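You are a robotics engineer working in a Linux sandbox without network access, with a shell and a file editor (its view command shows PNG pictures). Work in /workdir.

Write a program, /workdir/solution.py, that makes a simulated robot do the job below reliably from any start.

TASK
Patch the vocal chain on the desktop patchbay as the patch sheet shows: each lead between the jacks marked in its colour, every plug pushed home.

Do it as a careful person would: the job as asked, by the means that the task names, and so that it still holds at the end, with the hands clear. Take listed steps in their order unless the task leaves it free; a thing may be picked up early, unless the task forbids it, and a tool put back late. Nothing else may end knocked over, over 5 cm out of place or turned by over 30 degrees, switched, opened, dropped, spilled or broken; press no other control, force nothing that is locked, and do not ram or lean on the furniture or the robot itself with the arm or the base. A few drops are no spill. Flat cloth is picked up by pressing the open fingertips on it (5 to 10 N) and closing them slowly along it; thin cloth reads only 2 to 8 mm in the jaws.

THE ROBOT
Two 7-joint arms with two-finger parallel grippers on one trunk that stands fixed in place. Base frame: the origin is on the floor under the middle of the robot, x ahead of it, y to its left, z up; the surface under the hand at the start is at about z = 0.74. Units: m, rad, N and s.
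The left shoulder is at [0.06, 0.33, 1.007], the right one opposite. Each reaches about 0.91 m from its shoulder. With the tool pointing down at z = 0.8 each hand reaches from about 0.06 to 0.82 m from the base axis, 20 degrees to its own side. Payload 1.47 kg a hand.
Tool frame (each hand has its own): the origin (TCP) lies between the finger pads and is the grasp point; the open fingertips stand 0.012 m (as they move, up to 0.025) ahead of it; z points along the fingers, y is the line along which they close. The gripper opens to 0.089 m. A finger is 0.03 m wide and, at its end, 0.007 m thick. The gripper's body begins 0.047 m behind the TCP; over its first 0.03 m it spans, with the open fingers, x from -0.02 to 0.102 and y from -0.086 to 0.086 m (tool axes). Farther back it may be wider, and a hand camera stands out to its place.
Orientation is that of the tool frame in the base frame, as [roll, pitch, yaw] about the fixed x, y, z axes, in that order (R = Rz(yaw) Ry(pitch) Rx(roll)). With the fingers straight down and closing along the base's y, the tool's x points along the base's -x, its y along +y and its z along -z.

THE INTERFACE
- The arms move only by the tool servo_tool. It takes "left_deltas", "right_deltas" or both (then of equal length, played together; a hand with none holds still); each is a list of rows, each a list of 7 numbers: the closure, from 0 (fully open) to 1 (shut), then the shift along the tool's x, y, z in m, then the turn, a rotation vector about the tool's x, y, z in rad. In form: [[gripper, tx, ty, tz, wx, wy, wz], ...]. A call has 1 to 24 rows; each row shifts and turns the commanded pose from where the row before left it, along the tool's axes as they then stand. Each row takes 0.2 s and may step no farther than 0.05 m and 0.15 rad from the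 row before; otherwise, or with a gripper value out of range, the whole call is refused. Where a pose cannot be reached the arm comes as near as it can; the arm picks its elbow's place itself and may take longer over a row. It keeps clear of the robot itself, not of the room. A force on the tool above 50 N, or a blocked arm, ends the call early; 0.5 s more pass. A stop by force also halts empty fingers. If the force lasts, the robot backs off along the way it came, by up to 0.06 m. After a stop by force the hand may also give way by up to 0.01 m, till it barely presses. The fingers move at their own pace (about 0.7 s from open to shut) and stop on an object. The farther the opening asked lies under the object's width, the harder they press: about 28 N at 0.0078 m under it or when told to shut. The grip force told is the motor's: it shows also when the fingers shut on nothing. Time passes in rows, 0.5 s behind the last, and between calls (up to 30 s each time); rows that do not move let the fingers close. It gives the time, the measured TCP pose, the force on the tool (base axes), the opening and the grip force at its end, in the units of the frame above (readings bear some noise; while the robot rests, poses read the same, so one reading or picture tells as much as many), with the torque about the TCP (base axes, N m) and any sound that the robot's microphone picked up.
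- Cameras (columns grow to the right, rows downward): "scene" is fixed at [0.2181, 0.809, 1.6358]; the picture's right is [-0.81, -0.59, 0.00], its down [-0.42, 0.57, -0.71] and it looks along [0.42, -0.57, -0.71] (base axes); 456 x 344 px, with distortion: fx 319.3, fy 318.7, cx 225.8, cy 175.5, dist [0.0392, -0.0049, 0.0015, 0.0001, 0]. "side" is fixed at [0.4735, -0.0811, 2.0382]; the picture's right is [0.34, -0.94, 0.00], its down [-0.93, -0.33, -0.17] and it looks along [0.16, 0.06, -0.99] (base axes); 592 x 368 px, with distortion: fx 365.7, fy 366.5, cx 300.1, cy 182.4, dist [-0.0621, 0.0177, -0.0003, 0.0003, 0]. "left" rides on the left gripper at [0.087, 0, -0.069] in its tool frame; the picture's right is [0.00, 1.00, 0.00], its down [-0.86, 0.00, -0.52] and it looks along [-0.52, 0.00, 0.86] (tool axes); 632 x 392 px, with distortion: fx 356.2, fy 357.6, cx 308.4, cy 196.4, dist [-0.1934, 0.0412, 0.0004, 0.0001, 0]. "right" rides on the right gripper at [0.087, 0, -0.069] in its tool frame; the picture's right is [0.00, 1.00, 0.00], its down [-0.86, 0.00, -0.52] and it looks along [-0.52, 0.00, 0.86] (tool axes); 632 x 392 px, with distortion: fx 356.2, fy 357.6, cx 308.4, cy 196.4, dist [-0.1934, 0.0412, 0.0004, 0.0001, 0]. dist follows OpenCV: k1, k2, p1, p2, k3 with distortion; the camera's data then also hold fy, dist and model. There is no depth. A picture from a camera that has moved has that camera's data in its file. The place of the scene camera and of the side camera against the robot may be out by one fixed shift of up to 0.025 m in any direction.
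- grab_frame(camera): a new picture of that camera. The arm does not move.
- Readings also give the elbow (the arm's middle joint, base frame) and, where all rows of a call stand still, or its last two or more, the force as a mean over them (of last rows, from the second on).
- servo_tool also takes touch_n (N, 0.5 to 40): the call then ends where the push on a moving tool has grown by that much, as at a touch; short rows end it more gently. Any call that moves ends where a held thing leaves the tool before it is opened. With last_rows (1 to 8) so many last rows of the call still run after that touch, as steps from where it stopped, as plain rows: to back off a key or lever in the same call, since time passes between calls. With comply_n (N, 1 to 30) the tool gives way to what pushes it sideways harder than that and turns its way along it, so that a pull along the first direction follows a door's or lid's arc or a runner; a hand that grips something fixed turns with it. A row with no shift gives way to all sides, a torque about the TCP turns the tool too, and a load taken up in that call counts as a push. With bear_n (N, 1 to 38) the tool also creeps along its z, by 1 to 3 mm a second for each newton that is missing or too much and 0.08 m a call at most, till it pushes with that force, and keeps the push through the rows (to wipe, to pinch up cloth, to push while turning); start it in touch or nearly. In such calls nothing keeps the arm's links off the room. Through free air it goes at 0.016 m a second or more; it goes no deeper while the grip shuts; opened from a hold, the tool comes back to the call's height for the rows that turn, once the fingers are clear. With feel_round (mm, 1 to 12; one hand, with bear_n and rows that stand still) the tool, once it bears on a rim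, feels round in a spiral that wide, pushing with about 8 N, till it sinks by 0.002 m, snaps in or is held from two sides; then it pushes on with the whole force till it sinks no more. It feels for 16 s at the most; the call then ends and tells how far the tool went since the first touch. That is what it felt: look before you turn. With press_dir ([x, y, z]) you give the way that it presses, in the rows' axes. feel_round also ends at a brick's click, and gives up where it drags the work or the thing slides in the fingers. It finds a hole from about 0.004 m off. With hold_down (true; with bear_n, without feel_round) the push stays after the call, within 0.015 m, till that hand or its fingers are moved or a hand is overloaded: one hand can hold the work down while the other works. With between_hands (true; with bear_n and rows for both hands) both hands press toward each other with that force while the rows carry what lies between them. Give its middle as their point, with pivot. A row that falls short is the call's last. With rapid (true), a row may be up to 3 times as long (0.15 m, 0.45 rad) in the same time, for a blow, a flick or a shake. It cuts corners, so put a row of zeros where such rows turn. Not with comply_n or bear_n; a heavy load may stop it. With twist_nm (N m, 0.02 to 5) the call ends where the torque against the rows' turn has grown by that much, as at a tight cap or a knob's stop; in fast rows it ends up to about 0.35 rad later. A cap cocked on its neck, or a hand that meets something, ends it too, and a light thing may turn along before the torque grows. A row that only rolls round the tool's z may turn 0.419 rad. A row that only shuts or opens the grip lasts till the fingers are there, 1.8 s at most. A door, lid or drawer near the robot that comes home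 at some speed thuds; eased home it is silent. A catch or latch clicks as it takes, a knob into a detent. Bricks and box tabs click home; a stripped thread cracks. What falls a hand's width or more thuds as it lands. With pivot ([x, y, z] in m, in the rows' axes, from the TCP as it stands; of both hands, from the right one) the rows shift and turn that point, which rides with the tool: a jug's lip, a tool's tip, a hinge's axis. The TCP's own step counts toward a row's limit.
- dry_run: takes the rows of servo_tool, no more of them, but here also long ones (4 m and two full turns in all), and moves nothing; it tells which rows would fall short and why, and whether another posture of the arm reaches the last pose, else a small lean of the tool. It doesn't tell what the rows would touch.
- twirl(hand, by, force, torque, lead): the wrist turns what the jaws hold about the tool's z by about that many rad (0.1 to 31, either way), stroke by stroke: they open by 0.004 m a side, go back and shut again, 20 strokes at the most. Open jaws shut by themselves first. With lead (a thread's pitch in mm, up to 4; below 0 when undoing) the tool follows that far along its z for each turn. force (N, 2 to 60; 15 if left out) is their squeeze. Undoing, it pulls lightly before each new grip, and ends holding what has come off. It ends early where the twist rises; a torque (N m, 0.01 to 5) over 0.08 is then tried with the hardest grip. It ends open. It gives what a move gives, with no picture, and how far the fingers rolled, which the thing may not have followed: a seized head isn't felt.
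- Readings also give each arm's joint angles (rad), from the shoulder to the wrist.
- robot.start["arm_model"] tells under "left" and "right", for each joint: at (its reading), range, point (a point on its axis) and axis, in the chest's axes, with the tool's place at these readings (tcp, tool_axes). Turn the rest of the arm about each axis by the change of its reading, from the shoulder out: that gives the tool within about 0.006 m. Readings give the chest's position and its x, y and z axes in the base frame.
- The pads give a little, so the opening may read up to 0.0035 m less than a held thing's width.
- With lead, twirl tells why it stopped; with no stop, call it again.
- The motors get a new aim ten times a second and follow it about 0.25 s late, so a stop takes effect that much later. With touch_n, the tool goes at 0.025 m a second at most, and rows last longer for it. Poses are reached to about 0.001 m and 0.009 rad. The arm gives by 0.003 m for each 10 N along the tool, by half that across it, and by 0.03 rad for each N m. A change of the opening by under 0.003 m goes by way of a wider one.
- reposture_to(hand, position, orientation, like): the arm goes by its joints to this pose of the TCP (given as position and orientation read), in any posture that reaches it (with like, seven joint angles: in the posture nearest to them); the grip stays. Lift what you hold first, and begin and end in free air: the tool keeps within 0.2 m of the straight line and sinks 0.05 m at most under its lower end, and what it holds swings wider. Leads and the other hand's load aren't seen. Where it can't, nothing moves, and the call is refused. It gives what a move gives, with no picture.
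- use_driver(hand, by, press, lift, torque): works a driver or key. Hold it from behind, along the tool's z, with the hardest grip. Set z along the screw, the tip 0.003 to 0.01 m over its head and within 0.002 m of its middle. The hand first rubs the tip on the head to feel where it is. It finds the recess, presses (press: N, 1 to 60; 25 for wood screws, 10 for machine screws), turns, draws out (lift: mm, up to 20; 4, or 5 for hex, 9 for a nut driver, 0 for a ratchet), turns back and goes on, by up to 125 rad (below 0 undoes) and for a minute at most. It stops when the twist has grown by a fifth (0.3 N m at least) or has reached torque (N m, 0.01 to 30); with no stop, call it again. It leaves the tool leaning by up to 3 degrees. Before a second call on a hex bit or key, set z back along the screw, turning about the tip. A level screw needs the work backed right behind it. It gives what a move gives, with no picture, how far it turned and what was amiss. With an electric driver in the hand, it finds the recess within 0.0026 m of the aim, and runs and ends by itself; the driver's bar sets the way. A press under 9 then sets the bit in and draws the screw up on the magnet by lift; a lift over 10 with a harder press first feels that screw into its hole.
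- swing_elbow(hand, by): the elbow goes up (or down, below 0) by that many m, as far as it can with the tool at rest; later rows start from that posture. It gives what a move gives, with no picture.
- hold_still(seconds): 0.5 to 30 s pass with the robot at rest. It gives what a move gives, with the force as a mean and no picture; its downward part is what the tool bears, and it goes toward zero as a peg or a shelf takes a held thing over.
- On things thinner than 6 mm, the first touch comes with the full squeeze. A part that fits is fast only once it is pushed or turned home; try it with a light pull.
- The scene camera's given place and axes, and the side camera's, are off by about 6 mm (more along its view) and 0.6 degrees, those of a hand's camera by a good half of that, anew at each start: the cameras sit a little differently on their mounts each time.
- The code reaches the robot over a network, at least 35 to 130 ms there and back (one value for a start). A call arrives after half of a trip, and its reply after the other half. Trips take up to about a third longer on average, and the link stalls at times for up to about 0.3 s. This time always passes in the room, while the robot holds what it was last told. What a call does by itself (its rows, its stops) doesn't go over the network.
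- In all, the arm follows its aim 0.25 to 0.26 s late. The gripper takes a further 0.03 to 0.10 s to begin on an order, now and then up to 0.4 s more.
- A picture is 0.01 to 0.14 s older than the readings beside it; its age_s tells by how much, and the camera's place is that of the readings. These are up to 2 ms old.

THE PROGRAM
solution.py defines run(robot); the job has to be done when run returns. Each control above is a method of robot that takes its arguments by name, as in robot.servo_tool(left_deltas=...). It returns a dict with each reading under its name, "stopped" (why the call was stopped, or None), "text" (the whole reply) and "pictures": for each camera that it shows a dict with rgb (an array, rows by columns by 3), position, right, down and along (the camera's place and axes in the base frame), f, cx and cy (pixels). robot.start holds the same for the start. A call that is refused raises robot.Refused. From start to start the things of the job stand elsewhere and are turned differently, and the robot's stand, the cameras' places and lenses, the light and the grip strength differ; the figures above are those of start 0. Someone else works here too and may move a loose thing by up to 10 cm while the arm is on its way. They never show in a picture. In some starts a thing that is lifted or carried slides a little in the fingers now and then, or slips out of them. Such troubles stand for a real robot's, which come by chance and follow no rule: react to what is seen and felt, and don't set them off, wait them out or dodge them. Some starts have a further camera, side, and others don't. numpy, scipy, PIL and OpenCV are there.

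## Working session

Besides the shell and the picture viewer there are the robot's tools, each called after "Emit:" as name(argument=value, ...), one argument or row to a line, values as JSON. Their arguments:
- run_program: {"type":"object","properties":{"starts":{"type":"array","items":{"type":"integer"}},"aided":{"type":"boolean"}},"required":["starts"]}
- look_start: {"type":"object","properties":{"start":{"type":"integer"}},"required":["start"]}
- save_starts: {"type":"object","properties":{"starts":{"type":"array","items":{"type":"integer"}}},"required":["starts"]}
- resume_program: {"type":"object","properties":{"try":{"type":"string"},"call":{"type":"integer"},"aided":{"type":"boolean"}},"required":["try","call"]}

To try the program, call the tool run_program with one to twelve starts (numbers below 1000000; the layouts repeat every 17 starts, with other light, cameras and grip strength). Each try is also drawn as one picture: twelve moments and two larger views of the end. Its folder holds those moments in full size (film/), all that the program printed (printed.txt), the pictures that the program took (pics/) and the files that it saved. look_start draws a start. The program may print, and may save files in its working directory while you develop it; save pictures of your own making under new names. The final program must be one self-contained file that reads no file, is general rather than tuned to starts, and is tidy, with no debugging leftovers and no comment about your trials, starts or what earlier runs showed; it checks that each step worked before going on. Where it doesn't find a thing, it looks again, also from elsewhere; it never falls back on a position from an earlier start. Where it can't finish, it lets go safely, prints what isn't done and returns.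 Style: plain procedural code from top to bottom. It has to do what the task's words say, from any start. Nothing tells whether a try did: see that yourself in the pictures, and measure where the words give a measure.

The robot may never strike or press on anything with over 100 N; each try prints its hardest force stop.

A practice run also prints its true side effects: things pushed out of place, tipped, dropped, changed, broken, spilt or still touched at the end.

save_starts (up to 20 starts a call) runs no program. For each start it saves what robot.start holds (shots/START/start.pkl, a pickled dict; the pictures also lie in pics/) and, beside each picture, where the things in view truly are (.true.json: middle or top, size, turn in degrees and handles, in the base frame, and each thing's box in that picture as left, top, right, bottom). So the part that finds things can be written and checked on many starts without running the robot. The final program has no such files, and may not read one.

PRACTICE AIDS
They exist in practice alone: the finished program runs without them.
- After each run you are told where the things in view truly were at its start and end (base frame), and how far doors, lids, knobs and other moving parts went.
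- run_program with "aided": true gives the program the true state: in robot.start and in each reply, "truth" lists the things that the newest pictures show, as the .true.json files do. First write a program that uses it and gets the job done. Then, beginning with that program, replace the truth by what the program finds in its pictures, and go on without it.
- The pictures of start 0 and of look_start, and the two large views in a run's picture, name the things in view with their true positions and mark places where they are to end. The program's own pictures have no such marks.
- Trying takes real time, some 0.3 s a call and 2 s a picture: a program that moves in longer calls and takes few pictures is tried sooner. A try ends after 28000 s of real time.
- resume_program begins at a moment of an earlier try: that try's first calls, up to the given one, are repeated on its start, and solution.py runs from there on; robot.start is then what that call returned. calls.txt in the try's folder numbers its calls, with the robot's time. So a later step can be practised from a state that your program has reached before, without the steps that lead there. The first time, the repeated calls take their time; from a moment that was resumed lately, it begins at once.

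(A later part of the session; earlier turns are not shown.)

Emit:
run_program(
  starts=[50,51,52,53,54,55,56,170013,340009,512345],
)

```text
start 50: the program ran to its end; ended at 755 s after 494 calls; force stops 0; side effects: none; picture: runs/023_start50/film.png
truly, at the start (base frame, m): green patch lead middle [0.811, 0.544, 0.747]; green patch plug middle [0.687, 0.531, 0.751], turned -75.0 degrees; green patch plug middle [0.697, 0.492, 0.751], turned -75.0 degrees; red patch lead middle [0.832, 0.464, 0.747]; red patch plug middle [0.708, 0.452, 0.751], turned -75.0 degrees; red patch plug middle [0.718, 0.413, 0.751], turned -75.0 degrees; purple patch lead middle [0.725, -0.546, 0.747]; purple patch plug middle [0.602, -0.566, 0.751], turned -71.0 degrees; purple patch plug middle [0.616, -0.605, 0.751], turned -71.0 degrees; yellow patch lead middle [0.752, -0.624, 0.747]; yellow patch plug middle [0.629, -0.643, 0.751], turned -71.0 degrees; yellow patch plug middle [0.642, -0.682, 0.751], turned -71.0 degrees; desktop patchbay middle [0.572, -0.097, 0.767], turned -98.0 degrees
truly, at the end (base frame, m): green patch lead middle [0.628, -0.103, 0.887]; green patch plug middle [0.612, -0.033, 0.8], turned -125.0 degrees; green patch plug middle [0.538, -0.116, 0.8], turned -105.0 degrees; red patch lead middle [0.621, -0.046, 0.906]; red patch plug middle [0.619, 0.012, 0.8], turned -134.0 degrees; red patch plug middle [0.544, -0.07, 0.8], turned -101.0 degrees; purple patch lead middle [0.597, -0.199, 0.885]; purple patch plug middle [0.526, -0.207, 0.8], turned -104.0 degrees; purple patch plug middle [0.6, -0.125, 0.8], turned -3.0 degrees; yellow patch lead middle [0.633, -0.03, 0.887]; yellow patch plug middle [0.551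, -0.025, 0.8], turned -92.0 degrees; yellow patch plug middle [0.606, -0.079, 0.8], turned -18.0 degrees; beige lead tray middle [0.703, -0.596, 0.744], turned -72.0 degrees

start 51: the program ran to its end; ended at 818 s after 535 calls; force stops 0; side effects: none; picture: runs/023_start51/film.png
truly, at the start (base frame, m): green patch lead middle [0.732, 0.588, 0.747]; green patch plug middle [0.615, 0.632, 0.751], turned -101.0 degrees; green patch plug middle [0.607, 0.592, 0.751], turned -101.0 degrees; red patch lead middle [0.716, 0.508, 0.747]; red patch plug middle [0.599, 0.552, 0.751], turned -101.0 degrees; red patch plug middle [0.591, 0.511, 0.751], turned -101.0 degrees; purple patch lead middle [0.754, -0.513, 0.747]; purple patch plug middle [0.656, -0.436, 0.751], turned -118.0 degrees; purple patch plug middle [0.637, -0.472, 0.751], turned -119.0 degrees; yellow patch lead middle [0.715, -0.585, 0.747]; yellow patch plug middle [0.617, -0.508, 0.751], turned -118.0 degrees; yellow patch plug middle [0.598, -0.544, 0.751], turned -119.0 degrees; desktop patchbay middle [0.545, 0.02, 0.767], turned -76.0 degrees
truly, at the end (base frame, m): green patch lead middle [0.588, 0.036, 0.9]; green patch plug middle [0.558, 0.094, 0.8], turned -102.0 degrees; green patch plug middle [0.52, -0.01, 0.8], turned -84.0 degrees; red patch lead middle [0.53, 0.056, 0.853]; red patch plug middle [0.547, 0.139, 0.8], turned 116.0 degrees; red patch plug middle [0.509, 0.034, 0.8], turned -81.0 degrees; purple patch lead middle [0.605, -0.063, 0.889]; purple patch plug middle [0.543, -0.099, 0.8], turned -89.0 degrees; purple patch plug middle [0.581, 0.005, 0.8], turned -8.0 degrees; yellow patch lead middle [0.557, 0.019, 0.832]; yellow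 patch plug middle [0.498, 0.079, 0.8], turned -72.0 degrees; yellow patch plug middle [0.569, 0.05, 0.8], turned -44.0 degrees; grey lead tray middle [0.687, 0.555, 0.744], turned -101.0 degrees; beige lead tray middle [0.702, -0.534, 0.744], turned -118.0 degrees
the yellow plug sits badly in the fingers

start 52: the program ran to its end; ended at 703 s after 484 calls; force stops 0; side effects: none; picture: runs/023_start52/film.png
truly, at the start (base frame, m): green patch lead middle [0.691, 0.621, 0.747]; green patch plug middle [0.566, 0.623, 0.751], turned -81.0 degrees; green patch plug middle [0.572, 0.582, 0.751], turned -82.0 degrees; red patch lead middle [0.703, 0.54, 0.747]; red patch plug middle [0.578, 0.542, 0.751], turned -81.0 degrees; red patch plug middle [0.584, 0.501, 0.751], turned -82.0 degrees; purple patch lead middle [0.766, -0.464, 0.747]; purple patch plug middle [0.642, -0.457, 0.751], turned -84.0 degrees; purple patch plug middle [0.647, -0.498, 0.751], turned -84.0 degrees; yellow patch lead middle [0.775, -0.546, 0.747]; yellow patch plug middle [0.651, -0.539, 0.751], turned -84.0 degrees; yellow patch plug middle [0.656, -0.579, 0.751], turned -84.0 degrees; desktop patchbay middle [0.588, 0.03, 0.767], turned -93.0 degrees
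truly, at the end (base frame, m): green patch lead middle [0.65, 0.028, 0.872]; green patch plug middle [0.623, 0.097, 0.8], turned -111.0 degrees; green patch plug middle [0.556, 0.009, 0.8], turned -99.0 degrees; red patch lead middle [0.614, 0.096, 0.843]; red patch plug middle [0.626, 0.143, 0.8], turned 129.0 degrees; red patch plug middle [0.559, 0.055, 0.8], turned -102.0 degrees; purple patch lead middle [0.622, -0.069, 0.884]; purple patch plug middle [0.551, -0.083, 0.8], turned -86.0 degrees; purple patch plug middle [0.618, 0.005, 0.8], turned -16.0 degrees; yellow patch lead middle [0.649, 0.104, 0.87]; yellow patch plug middle [0.561, 0.101, 0.8], turned -86.0 degrees; yellow patch plug middle [0.621, 0.051, 0.8], turned 5.0 degrees; grey lead tray middle [0.66, 0.574, 0.744], turned -81.0 degrees

start 53: the program ran to its end; ended at 710 s after 474 calls; force stops 0; side effects: none; picture: runs/023_start53/film.png
truly, at the start (base frame, m): green patch lead middle [0.638, 0.596, 0.747]; green patch plug middle [0.514, 0.606, 0.751], turned -85.0 degrees; green patch plug middle [0.517, 0.565, 0.751], turned -85.0 degrees; red patch lead middle [0.645, 0.513, 0.747]; red patch plug middle [0.52, 0.524, 0.751], turned -85.0 degrees; red patch plug middle [0.524, 0.483, 0.751], turned -85.0 degrees; purple patch lead middle [0.741, -0.508, 0.747]; purple patch plug middle [0.63, -0.451, 0.751], turned -108.0 degrees; purple patch plug middle [0.618, -0.491, 0.751], turned -108.0 degrees; yellow patch lead middle [0.716, -0.586, 0.747]; yellow patch plug middle [0.605, -0.53, 0.751], turned -108.0 degrees; yellow patch plug middle [0.593, -0.569, 0.751], turned -108.0 degrees; desktop patchbay middle [0.573, 0.017, 0.767], turned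 -86.0 degrees
truly, at the end (base frame, m): green patch lead middle [0.633, 0.02, 0.874]; green patch plug middle [0.6, 0.088, 0.8], turned -113.0 degrees; green patch plug middle [0.543, -0.008, 0.8], turned -94.0 degrees; red patch lead middle [0.598, 0.085, 0.844]; red patch plug middle [0.597, 0.134, 0.8], turned 150.0 degrees; red patch plug middle [0.54, 0.038, 0.8], turned -92.0 degrees; purple patch lead middle [0.616, -0.075, 0.888]; purple patch plug middle [0.549, -0.1, 0.8], turned -91.0 degrees; purple patch plug middle [0.605, -0.004, 0.8], turned 11.0 degrees; yellow patch lead middle [0.625, 0.097, 0.87]; yellow patch plug middle [0.538, 0.084, 0.8], turned -81.0 degrees; yellow patch plug middle [0.602, 0.042, 0.8], turned -11.0 degrees; grey lead tray middle [0.605, 0.548, 0.744], turned -85.0 degrees; beige lead tray middle [0.693, -0.536, 0.744], turned -107.0 degrees

start 54: the program ran to its end; ended at 804 s after 540 calls; force stops 0; side effects: none; picture: runs/023_start54/film.png
truly, at the start (base frame, m): green patch lead middle [0.713, 0.526, 0.747]; green patch plug middle [0.608, 0.593, 0.751], turned -113.0 degrees; green patch plug middle [0.592, 0.556, 0.751], turned -114.0 degrees; red patch lead middle [0.68, 0.45, 0.747]; red patch plug middle [0.575, 0.518, 0.751], turned -113.0 degrees; red patch plug middle [0.559, 0.48, 0.751], turned -114.0 degrees; purple patch lead middle [0.777, -0.477, 0.747]; purple patch plug middle [0.659, -0.438, 0.751], turned -99.0 degrees; purple patch plug middle [0.652, -0.478, 0.751], turned -99.0 degrees; yellow patch lead middle [0.764, -0.558, 0.747]; yellow patch plug middle [0.646, -0.519, 0.751], turned -99.0 degrees; yellow patch plug middle [0.64, -0.559,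 0.751], turned -99.0 degrees; desktop patchbay middle [0.546, 0.002, 0.767], turned -101.0 degrees
truly, at the end (base frame, m): green patch lead middle [0.598, -0.006, 0.89]; green patch plug middle [0.589, 0.064, 0.8], turned -135.0 degrees; green patch plug middle [0.511, -0.015, 0.8], turned -108.0 degrees; red patch lead middle [0.606, 0.042, 0.893]; red patch plug middle [0.598, 0.109, 0.8], turned -125.0 degrees; red patch plug middle [0.52, 0.03, 0.8], turned -96.0 degrees; purple patch lead middle [0.571, -0.101, 0.875]; purple patch plug middle [0.493, -0.105, 0.8], turned -95.0 degrees; purple patch plug middle [0.572, -0.027, 0.8], turned -12.0 degrees; yellow patch lead middle [0.559, 0.006, 0.827]; yellow patch plug middle [0.528, 0.076, 0.8], turned -95.0 degrees; yellow patch plug middle [0.58, 0.019, 0.8], turned -51.0 degrees; grey lead tray middle [0.662, 0.502, 0.744], turned -113.0 degrees
the yellow plug sits badly in the fingers
the yellow plug sits badly in the fingers

start 55: the program ran to its end; ended at 815 s after 544 calls; force stops 0; side effects: none; picture: runs/023_start55/film.png
truly, at the start (base frame, m): green patch lead middle [0.675, 0.528, 0.747]; green patch plug middle [0.57, 0.595, 0.751], turned -113.0 degrees; green patch plug middle [0.553, 0.558, 0.751], turned -114.0 degrees; red patch lead middle [0.642, 0.452, 0.747]; red patch plug middle [0.537, 0.52, 0.751], turned -113.0 degrees; red patch plug middle [0.521, 0.483, 0.751], turned -114.0 degrees; purple patch lead middle [0.716, -0.524, 0.747]; purple patch plug middle [0.592, -0.53, 0.751], turned -78.0 degrees; purple patch plug middle [0.6, -0.57, 0.751], turned -78.0 degrees; yellow patch lead middle [0.733, -0.604, 0.747]; yellow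 patch plug middle [0.609, -0.61, 0.751], turned -78.0 degrees; yellow patch plug middle [0.618, -0.65, 0.751], turned -78.0 degrees; desktop patchbay middle [0.573, -0.045, 0.767], turned -98.0 degrees
truly, at the end (base frame, m): green patch lead middle [0.623, -0.047, 0.894]; green patch plug middle [0.613, 0.019, 0.8], turned -115.0 degrees; green patch plug middle [0.539, -0.063, 0.8], turned -103.0 degrees; red patch lead middle [0.589, -0.004, 0.839]; red patch plug middle [0.62, 0.065, 0.8], turned 118.0 degrees; red patch plug middle [0.545, -0.017, 0.8], turned -100.0 degrees; purple patch lead middle [0.599, -0.145, 0.885]; purple patch plug middle [0.526, -0.154, 0.8], turned -92.0 degrees; purple patch plug middle [0.6, -0.072, 0.8], turned -6.0 degrees; yellow patch lead middle [0.588, -0.034, 0.827]; yellow patch plug middle [0.552, 0.028, 0.8], turned -94.0 degrees; yellow patch plug middle [0.607, -0.026, 0.8], turned -55.0 degrees; grey lead tray middle [0.624, 0.505, 0.744], turned -113.0 degrees; beige lead tray middle [0.689, -0.572, 0.744], turned -78.0 degrees
the yellow plug sits badly in the fingers

start 56: the program ran to its end; ended at 710 s after 489 calls; force stops 0; side effects: none; picture: runs/023_start56/film.png
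truly, at the start (base frame, m): green patch lead middle [0.795, 0.563, 0.747]; green patch plug middle [0.67, 0.563, 0.751], turned -81.0 degrees; green patch plug middle [0.677, 0.522, 0.751], turned -81.0 degrees; red patch lead middle [0.808, 0.481, 0.747]; red patch plug middle [0.683, 0.482, 0.751], turned -81.0 degrees; red patch plug middle [0.69, 0.441, 0.751], turned -81.0 degrees; purple patch lead middle [0.738, -0.505, 0.747]; purple patch plug middle [0.617, -0.474, 0.751], turned -95.0 degrees; purple patch plug middle [0.614, -0.515, 0.751], turned -95.0 degrees; yellow patch lead middle [0.731, -0.587, 0.747]; yellow patch plug middle [0.61, -0.556, 0.751], turned -95.0 degrees; yellow patch plug middle [0.606, -0.597, 0.751], turned -95.0 degrees; desktop patchbay middle [0.565, 0.023, 0.767], turned -93.0 degrees
truly, at the end (base frame, m): green patch lead middle [0.624, 0.021, 0.88]; green patch plug middle [0.6, 0.091, 0.8], turned -124.0 degrees; green patch plug middle [0.532, 0.002, 0.8], turned -99.0 degrees; red patch lead middle [0.598, 0.088, 0.844]; red patch plug middle [0.602, 0.136, 0.8], turned 146.0 degrees; red patch plug middle [0.535, 0.048, 0.8], turned -99.0 degrees; purple patch lead middle [0.603, -0.075, 0.878]; purple patch plug middle [0.527, -0.089, 0.8], turned -86.0 degrees; purple patch plug middle [0.594, -0.001, 0.8], turned -17.0 degrees; yellow patch lead middle [0.626, 0.096, 0.873]; yellow patch plug middle [0.538, 0.094, 0.8], turned -88.0 degrees; yellow patch plug middle [0.597, 0.045, 0.8], turned -30.0 degrees; beige lead tray middle [0.697, -0.543, 0.744], turned -95.0 degrees

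start 170013: the program ran to its end; ended at 799 s after 502 calls; force stops 0; side effects: none; picture: runs/023_start170013/film.png
truly, at the start (base frame, m): green patch lead middle [0.684, 0.595, 0.747]; green patch plug middle [0.57, 0.647, 0.751], turned -105.0 degrees; green patch plug middle [0.56, 0.608, 0.751], turned -105.0 degrees; red patch lead middle [0.662, 0.515, 0.747]; red patch plug middle [0.549, 0.568, 0.751], turned -105.0 degrees; red patch plug middle [0.538, 0.529, 0.751], turned -105.0 degrees; purple patch lead middle [0.796, -0.432, 0.747]; purple patch plug middle [0.676, -0.465, 0.751], turned -65.0 degrees; purple patch plug middle [0.693, -0.502, 0.751], turned -65.0 degrees; yellow patch lead middle [0.83, -0.506, 0.747]; yellow patch plug middle [0.711, -0.54, 0.751], turned -65.0 degrees; yellow patch plug middle [0.728, -0.577, 0.751], turned -65.0 degrees; desktop patchbay middle [0.56, 0.039, 0.767], turned -87.0 degrees
truly, at the end (base frame, m): green patch lead middle [0.62, 0.041, 0.874]; green patch plug middle [0.588, 0.11, 0.8], turned -113.0 degrees; green patch plug middle [0.531, 0.015, 0.8], turned -94.0 degrees; red patch lead middle [0.577, 0.105, 0.846]; red patch plug middle [0.586, 0.156, 0.8], turned 97.0 degrees; red patch plug middle [0.528, 0.061, 0.8], turned -93.0 degrees; purple patch lead middle [0.603, -0.056, 0.885]; purple patch plug middle [0.535, -0.077, 0.8], turned -81.0 degrees; purple patch plug middle [0.592, 0.018, 0.8], turned -8.0 degrees; yellow patch lead middle [0.613, 0.118, 0.875]; yellow patch plug middle [0.526, 0.107, 0.8], turned -78.0 degrees; yellow patch plug middle [0.59, 0.064, 0.8], turned -7.0 degrees; grey lead tray middle [0.637, 0.565, 0.744], turned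 -105.0 degrees

start 340009: the program ran to its end; ended at 813 s after 536 calls; force stops 0; side effects: none; picture: runs/023_start340009/film.png
truly, at the start (base frame, m): green patch lead middle [0.788, 0.57, 0.747]; green patch plug middle [0.67, 0.61, 0.751], turned -99.0 degrees; green patch plug middle [0.663, 0.569, 0.751], turned -100.0 degrees; red patch lead middle [0.774, 0.488, 0.747]; red patch plug middle [0.656, 0.529, 0.751], turned -99.0 degrees; red patch plug middle [0.649, 0.489, 0.751], turned -100.0 degrees; purple patch lead middle [0.797, -0.536, 0.747]; purple patch plug middle [0.681, -0.49, 0.751], turned -102.0 degrees; purple patch plug middle [0.672, -0.53, 0.751], turned -102.0 degrees; yellow patch lead middle [0.779, -0.616, 0.747]; yellow patch plug middle [0.664, -0.57, 0.751], turned -102.0 degrees; yellow patch plug middle [0.655, -0.61, 0.751], turned -102.0 degrees; desktop patchbay middle [0.641, -0.076, 0.767], turned -104.0 degrees
truly, at the end (base frame, m): green patch lead middle [0.7, -0.09, 0.873]; green patch plug middle [0.688, -0.017, 0.8], turned -134.0 degrees; green patch plug middle [0.605, -0.091, 0.8], turned -101.0 degrees; red patch lead middle [0.657, -0.022, 0.841]; red patch plug middle [0.699, 0.028, 0.8], turned 48.0 degrees; red patch plug middle [0.616, -0.046, 0.8], turned -99.0 degrees; purple patch lead middle [0.657, -0.179, 0.882]; purple patch plug middle [0.582, -0.18, 0.8], turned -98.0 degrees; purple patch plug middle [0.665, -0.106, 0.8], turned -33.0 degrees; yellow patch lead middle [0.715, -0.015, 0.873]; yellow patch plug middle [0.628, -0.001, 0.8], turned -98.0 degrees; yellow patch plug middle [0.676, -0.061, 0.8], turned -44.0 degrees
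the red plug has slid in the fingers

start 512345: the program ran to its end; ended at 772 s after 513 calls; force stops 0; side effects: none; picture: runs/023_start512345/film.png
truly, at the start (base frame, m): green patch lead middle [0.811, 0.544, 0.747]; green patch plug middle [0.687, 0.532, 0.751], turned -75.0 degrees; green patch plug middle [0.697, 0.492, 0.751], turned -75.0 degrees; red patch lead middle [0.832, 0.464, 0.747]; red patch plug middle [0.708, 0.452, 0.751], turned -75.0 degrees; red patch plug middle [0.718, 0.413, 0.751], turned -75.0 degrees; purple patch lead middle [0.726, -0.546, 0.747]; purple patch plug middle [0.603, -0.566, 0.751], turned -71.0 degrees; purple patch plug middle [0.616, -0.604, 0.751], turned -71.0 degrees; yellow patch lead middle [0.752, -0.623, 0.747]; yellow patch plug middle [0.629, -0.643, 0.751], turned -71.0 degrees; yellow patch plug middle [0.642, -0.682, 0.751], turned -71.0 degrees; desktop patchbay middle [0.572, -0.097, 0.767], turned -98.0 degrees; patch sheet middle [0.815, -0.081, 0.873], turned -92.0 degrees; beige lead tray middle [0.704, -0.596, 0.744], turned -71.0 degrees
truly, at the end (base frame, m): green patch lead middle [0.629, -0.105, 0.882]; green patch plug middle [0.612, -0.033, 0.8], turned -126.0 degrees; green patch plug middle [0.538, -0.116, 0.8], turned -106.0 degrees; red patch lead middle [0.622, -0.048, 0.904]; red patch plug middle [0.618, 0.012, 0.8], turned -133.0 degrees; red patch plug middle [0.544, -0.07, 0.8], turned -101.0 degrees; purple patch lead middle [0.6, -0.202, 0.874]; purple patch plug middle [0.526, -0.207, 0.8], turned -101.0 degrees; purple patch plug middle [0.6, -0.124, 0.8], turned -15.0 degrees; yellow patch lead middle [0.634, -0.031, 0.885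]; yellow patch plug middle [0.551, -0.025, 0.8], turned -92.0 degrees; yellow patch plug middle [0.606, -0.079, 0.8], turned -31.0 degrees; beige lead tray middle [0.704, -0.596, 0.744], turned -71.0 degrees
```

```bash
cd /workdir && cmp solution.py tmp/final_v5.py && cmp solution.py runs/023_start50/solution.py && cat > tmp/chk23.py <<'E'
import numpy as np
R = {
50: ((0.572,-0.097,-98), dict(green=[(0.612,-0.033),(0.538,-0.116)], red=[(0.619,0.012),(0.544,-0.07)], purple=[(0.526,-0.207),(0.6,-0.125)], yellow=[(0.551,-0.025),(0.606,-0.079)])),
51: ((0.545,0.02,-76), dict(green=[(0.558,0.094),(0.52,-0.01)], red=[(0.547,0.139),(0.509,0.034)], purple=[(0.543,-0.099),(0.581,0.005)], yellow=[(0.498,0.079),(0.569,0.05)])),
52: ((0.588,0.03,-93), dict(green=[(0.623,0.097),(0.556,0.009)], red=[(0.626,0.143),(0.559,0.055)], purple=[(0.551,-0.083),(0.618,0.005)], yellow=[(0.561,0.101),(0.621,0.051)])),
53: ((0.573,0.017,-86), dict(green=[(0.6,0.088),(0.543,-0.008)], red=[(0.597,0.134),(0.54,0.038)], purple=[(0.549,-0.1),(0.605,-0.004)], yellow=[(0.538,0.084),(0.602,0.042)])),
54: ((0.546,0.002,-101), dict(green=[(0.589,0.064),(0.511,-0.015)], red=[(0.598,0.109),(0.52,0.03)], purple=[(0.493,-0.105),(0.572,-0.027)], yellow=[(0.528,0.076),(0.58,0.019)])),
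55: ((0.573,-0.045,-98), dict(green=[(0.613,0.019),(0.539,-0.063)], red=[(0.62,0.065),(0.545,-0.017)], purple=[(0.526,-0.154),(0.6,-0.072)], yellow=[(0.552,0.028),(0.607,-0.026)])),
56: ((0.565,0.023,-93), dict(green=[(0.6,0.091),(0.532,0.002)], red=[(0.602,0.136),(0.535,0.048)], purple=[(0.527,-0.089),(0.594,-0.001)], yellow=[(0.538,0.094),(0.597,0.045)])),
170013: ((0.56,0.039,-87), dict(green=[(0.588,0.11),(0.531,0.015)], red=[(0.586,0.156),(0.528,0.061)], purple=[(0.535,-0.077),(0.592,0.018)], yellow=[(0.526,0.107),(0.59,0.064)])),
340009: ((0.641,-0.076,-104), dict(green=[(0.688,-0.017),(0.605,-0.091)], red=[(0.699,0.028),(0.616,-0.046)], purple=[(0.582,-0.18),(0.665,-0.106)], yellow=[(0.628,-0.001),(0.676,-0.061)])),
512345: ((0.572,-0.097,-98), dict(green=[(0.612,-0.033),(0.538,-0.116)], red=[(0.618,0.012),(0.544,-0.07)], purple=[(0.526,-0.207),(0.6,-0.124)], yellow=[(0.551,-0.025),(0.606,-0.079)])),
}
E
sed -n '/^for s,/,$p' tmp/chk22.py >> tmp/chk23.py; python tmp/chk23.py
grep -H . runs/02[23]_start*/printed.txt
echo; head -5 runs/023_start340009/calls.txt | cut -c1-200; echo; grep -il "thud\|left the tool\|leaves the tool" runs/02[23]_start*/calls.txt
python - <<'E'
import glob,cv2,numpy as np
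ims=[]
for s in [50,51,52,53,54,55,56,170013,340009,512345]:
    f=sorted(glob.glob(f'/workdir/runs/023_start{s}/pics/*.png'))[-1]
    im=cv2.imread(f); im=cv2.resize(im,(506,314),interpolation=cv2.INTER_AREA)
    cv2.putText(im,f'{s} '+f.split('/')[-1],(5,18),0,0.55,(0,255,255),1); ims.append(im)
ims+= [0*ims[0]]*2
cv2.imwrite('/workdir/tmp/end23.png',np.vstack([np.hstack(ims[i:i+3]) for i in range(0,12,3)]))
E
```

```text
50 green O2-I4, red O1-I3, purple O4-I6, yellow O3-I2 worst 1.0 mm
51 green O2-I4, red O1-I3, purple O4-I6, yellow O3-I2 worst 0.9 mm
52 green O2-I4, red O1-I3, purple O4-I6, yellow O3-I2 worst 1.0 mm
53 green O2-I4, red O1-I3, purple O4-I6, yellow O3-I2 worst 1.1 mm
54 green O2-I4, red O1-I3, purple O4-I6, yellow O3-I2 worst 0.9 mm
55 green O2-I4, red O1-I3, purple O4-I6, yellow O3-I2 worst 1.0 mm
56 green O2-I4, red O1-I3, purple O4-I6, yellow O3-I2 worst 1.6 mm
170013 green O2-I4, red O1-I3, purple O4-I6, yellow O3-I2 worst 1.2 mm
340009 green O2-I4, red O1-I3, purple O4-I6, yellow O3-I2 worst 1.1 mm
512345 green O2-I4, red O1-I3, purple O4-I6, yellow O3-I2 worst 0.9 mm
runs/022_start43/printed.txt:the fingers met something above the red plug
runs/022_start43/printed.txt:the red plug sits badly in the fingers
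runs/022_start45/printed.txt:the fingers met something above the red plug
runs/022_start47/printed.txt:the yellow plug sits badly in the fingers
runs/022_start47/printed.txt:the yellow plug sits badly in the fingers
runs/023_start340009/printed.txt:the red plug has slid in the fingers
runs/023_start51/printed.txt:the yellow plug sits badly in the fingers
runs/023_start54/printed.txt:the yellow plug sits badly in the fingers
runs/023_start54/printed.txt:the yellow plug sits badly in the fingers
runs/023_start55/printed.txt:the yellow plug sits badly in the fingers

1 2.5 s reposture_to
2 3.5 s servo_tool
3 6.1 s reposture_to
4 7.1 s servo_tool
5 9.4 s reposture_to
```

View /workdir/tmp/end23.png

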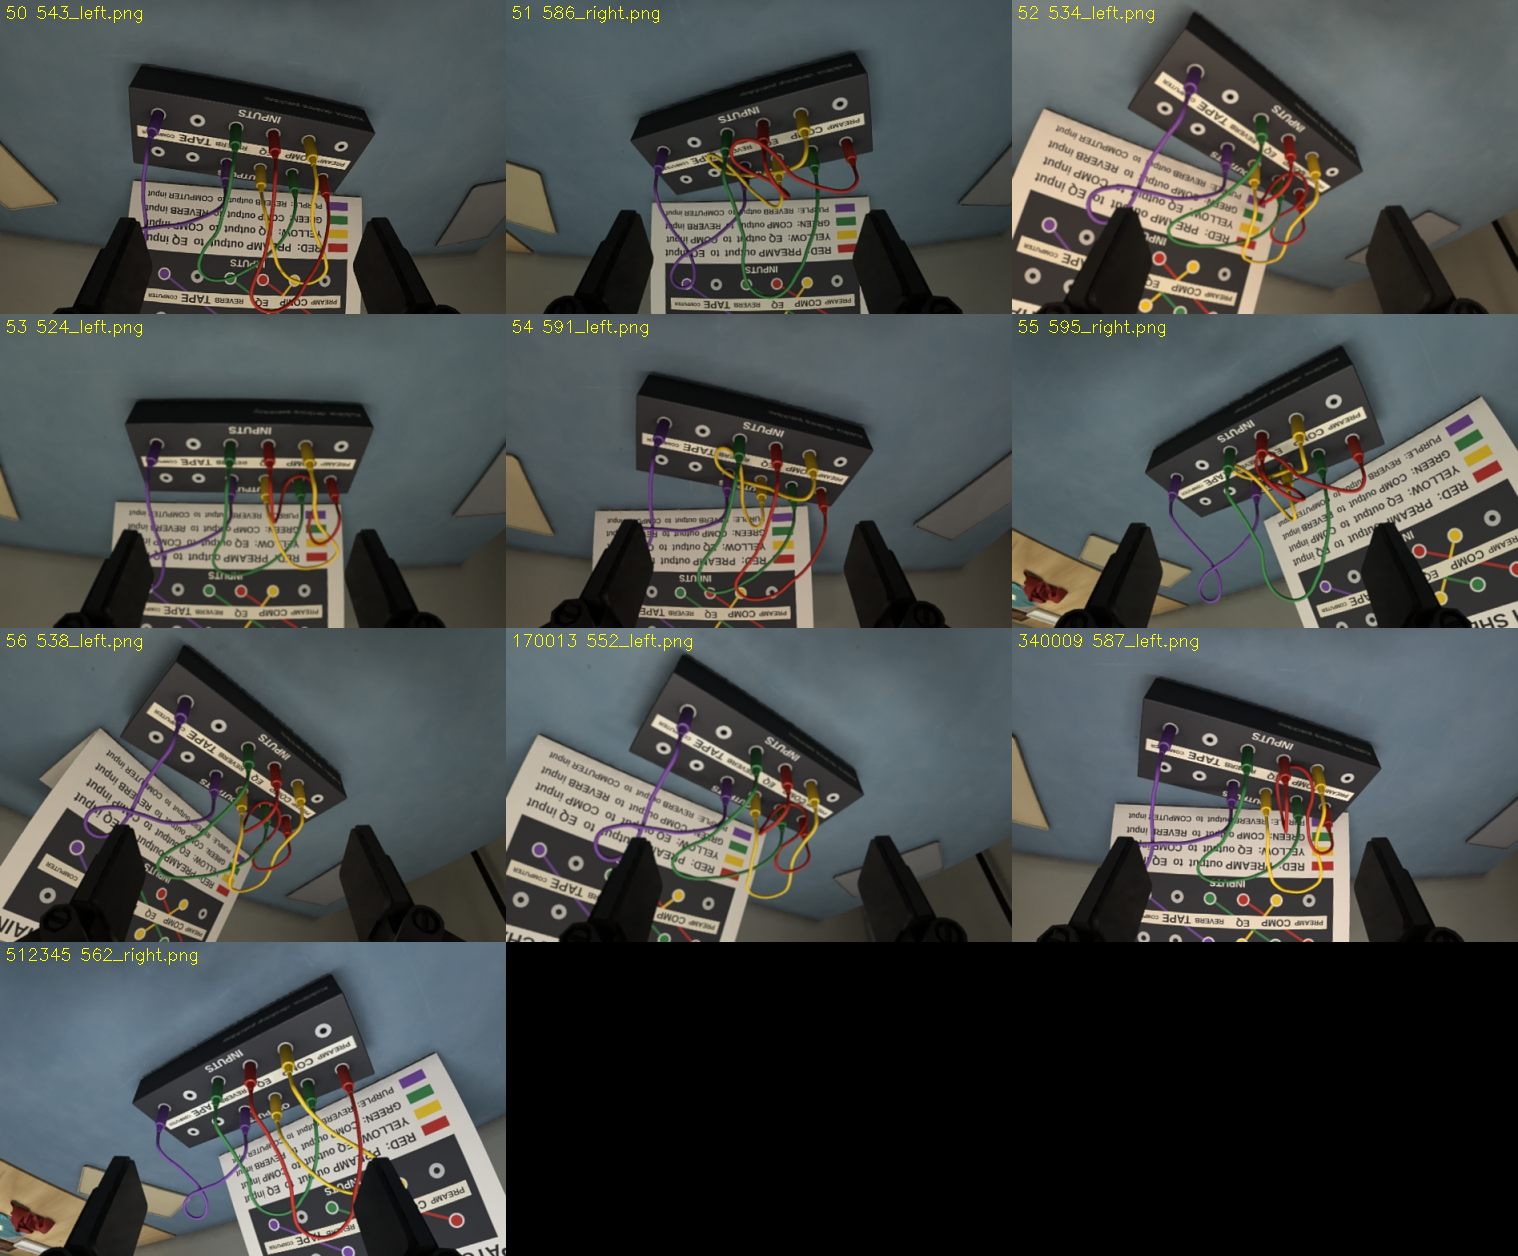

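```bash
cd /workdir && python - <<'E'
import glob,cv2,numpy as np
fs=sorted(glob.glob('/workdir/runs/023_start340009/pics/*.png'))[-30:]
ims=[]
for f in fs:
    im=cv2.resize(cv2.imread(f),(316,196),interpolation=cv2.INTER_AREA)
    cv2.putText(im,f.split('/')[-1],(5,16),0,0.5,(0,255,255),1); ims.append(im)
cv2.imwrite('/workdir/tmp/slide.png',np.vstack([np.hstack(ims[i:i+5]) for i in range(0,30,5)]))
E
```

```text
(no output)
```

View /workdir/tmp/slide.png

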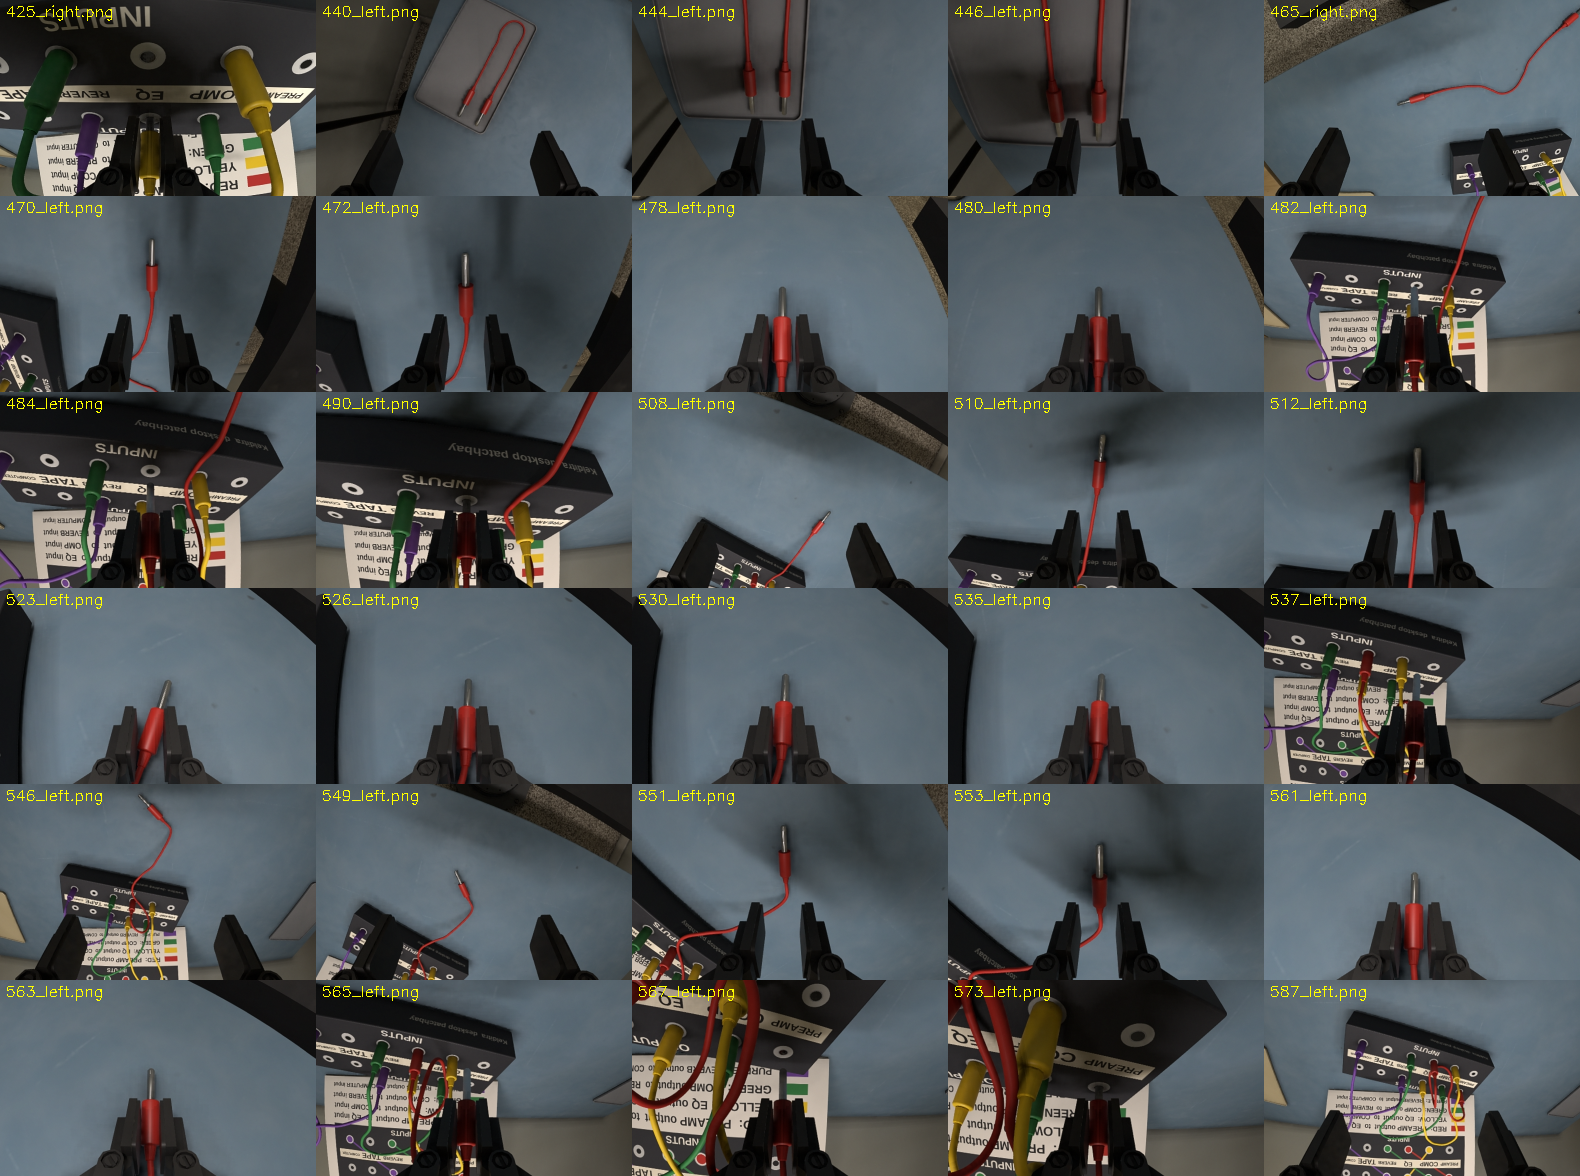

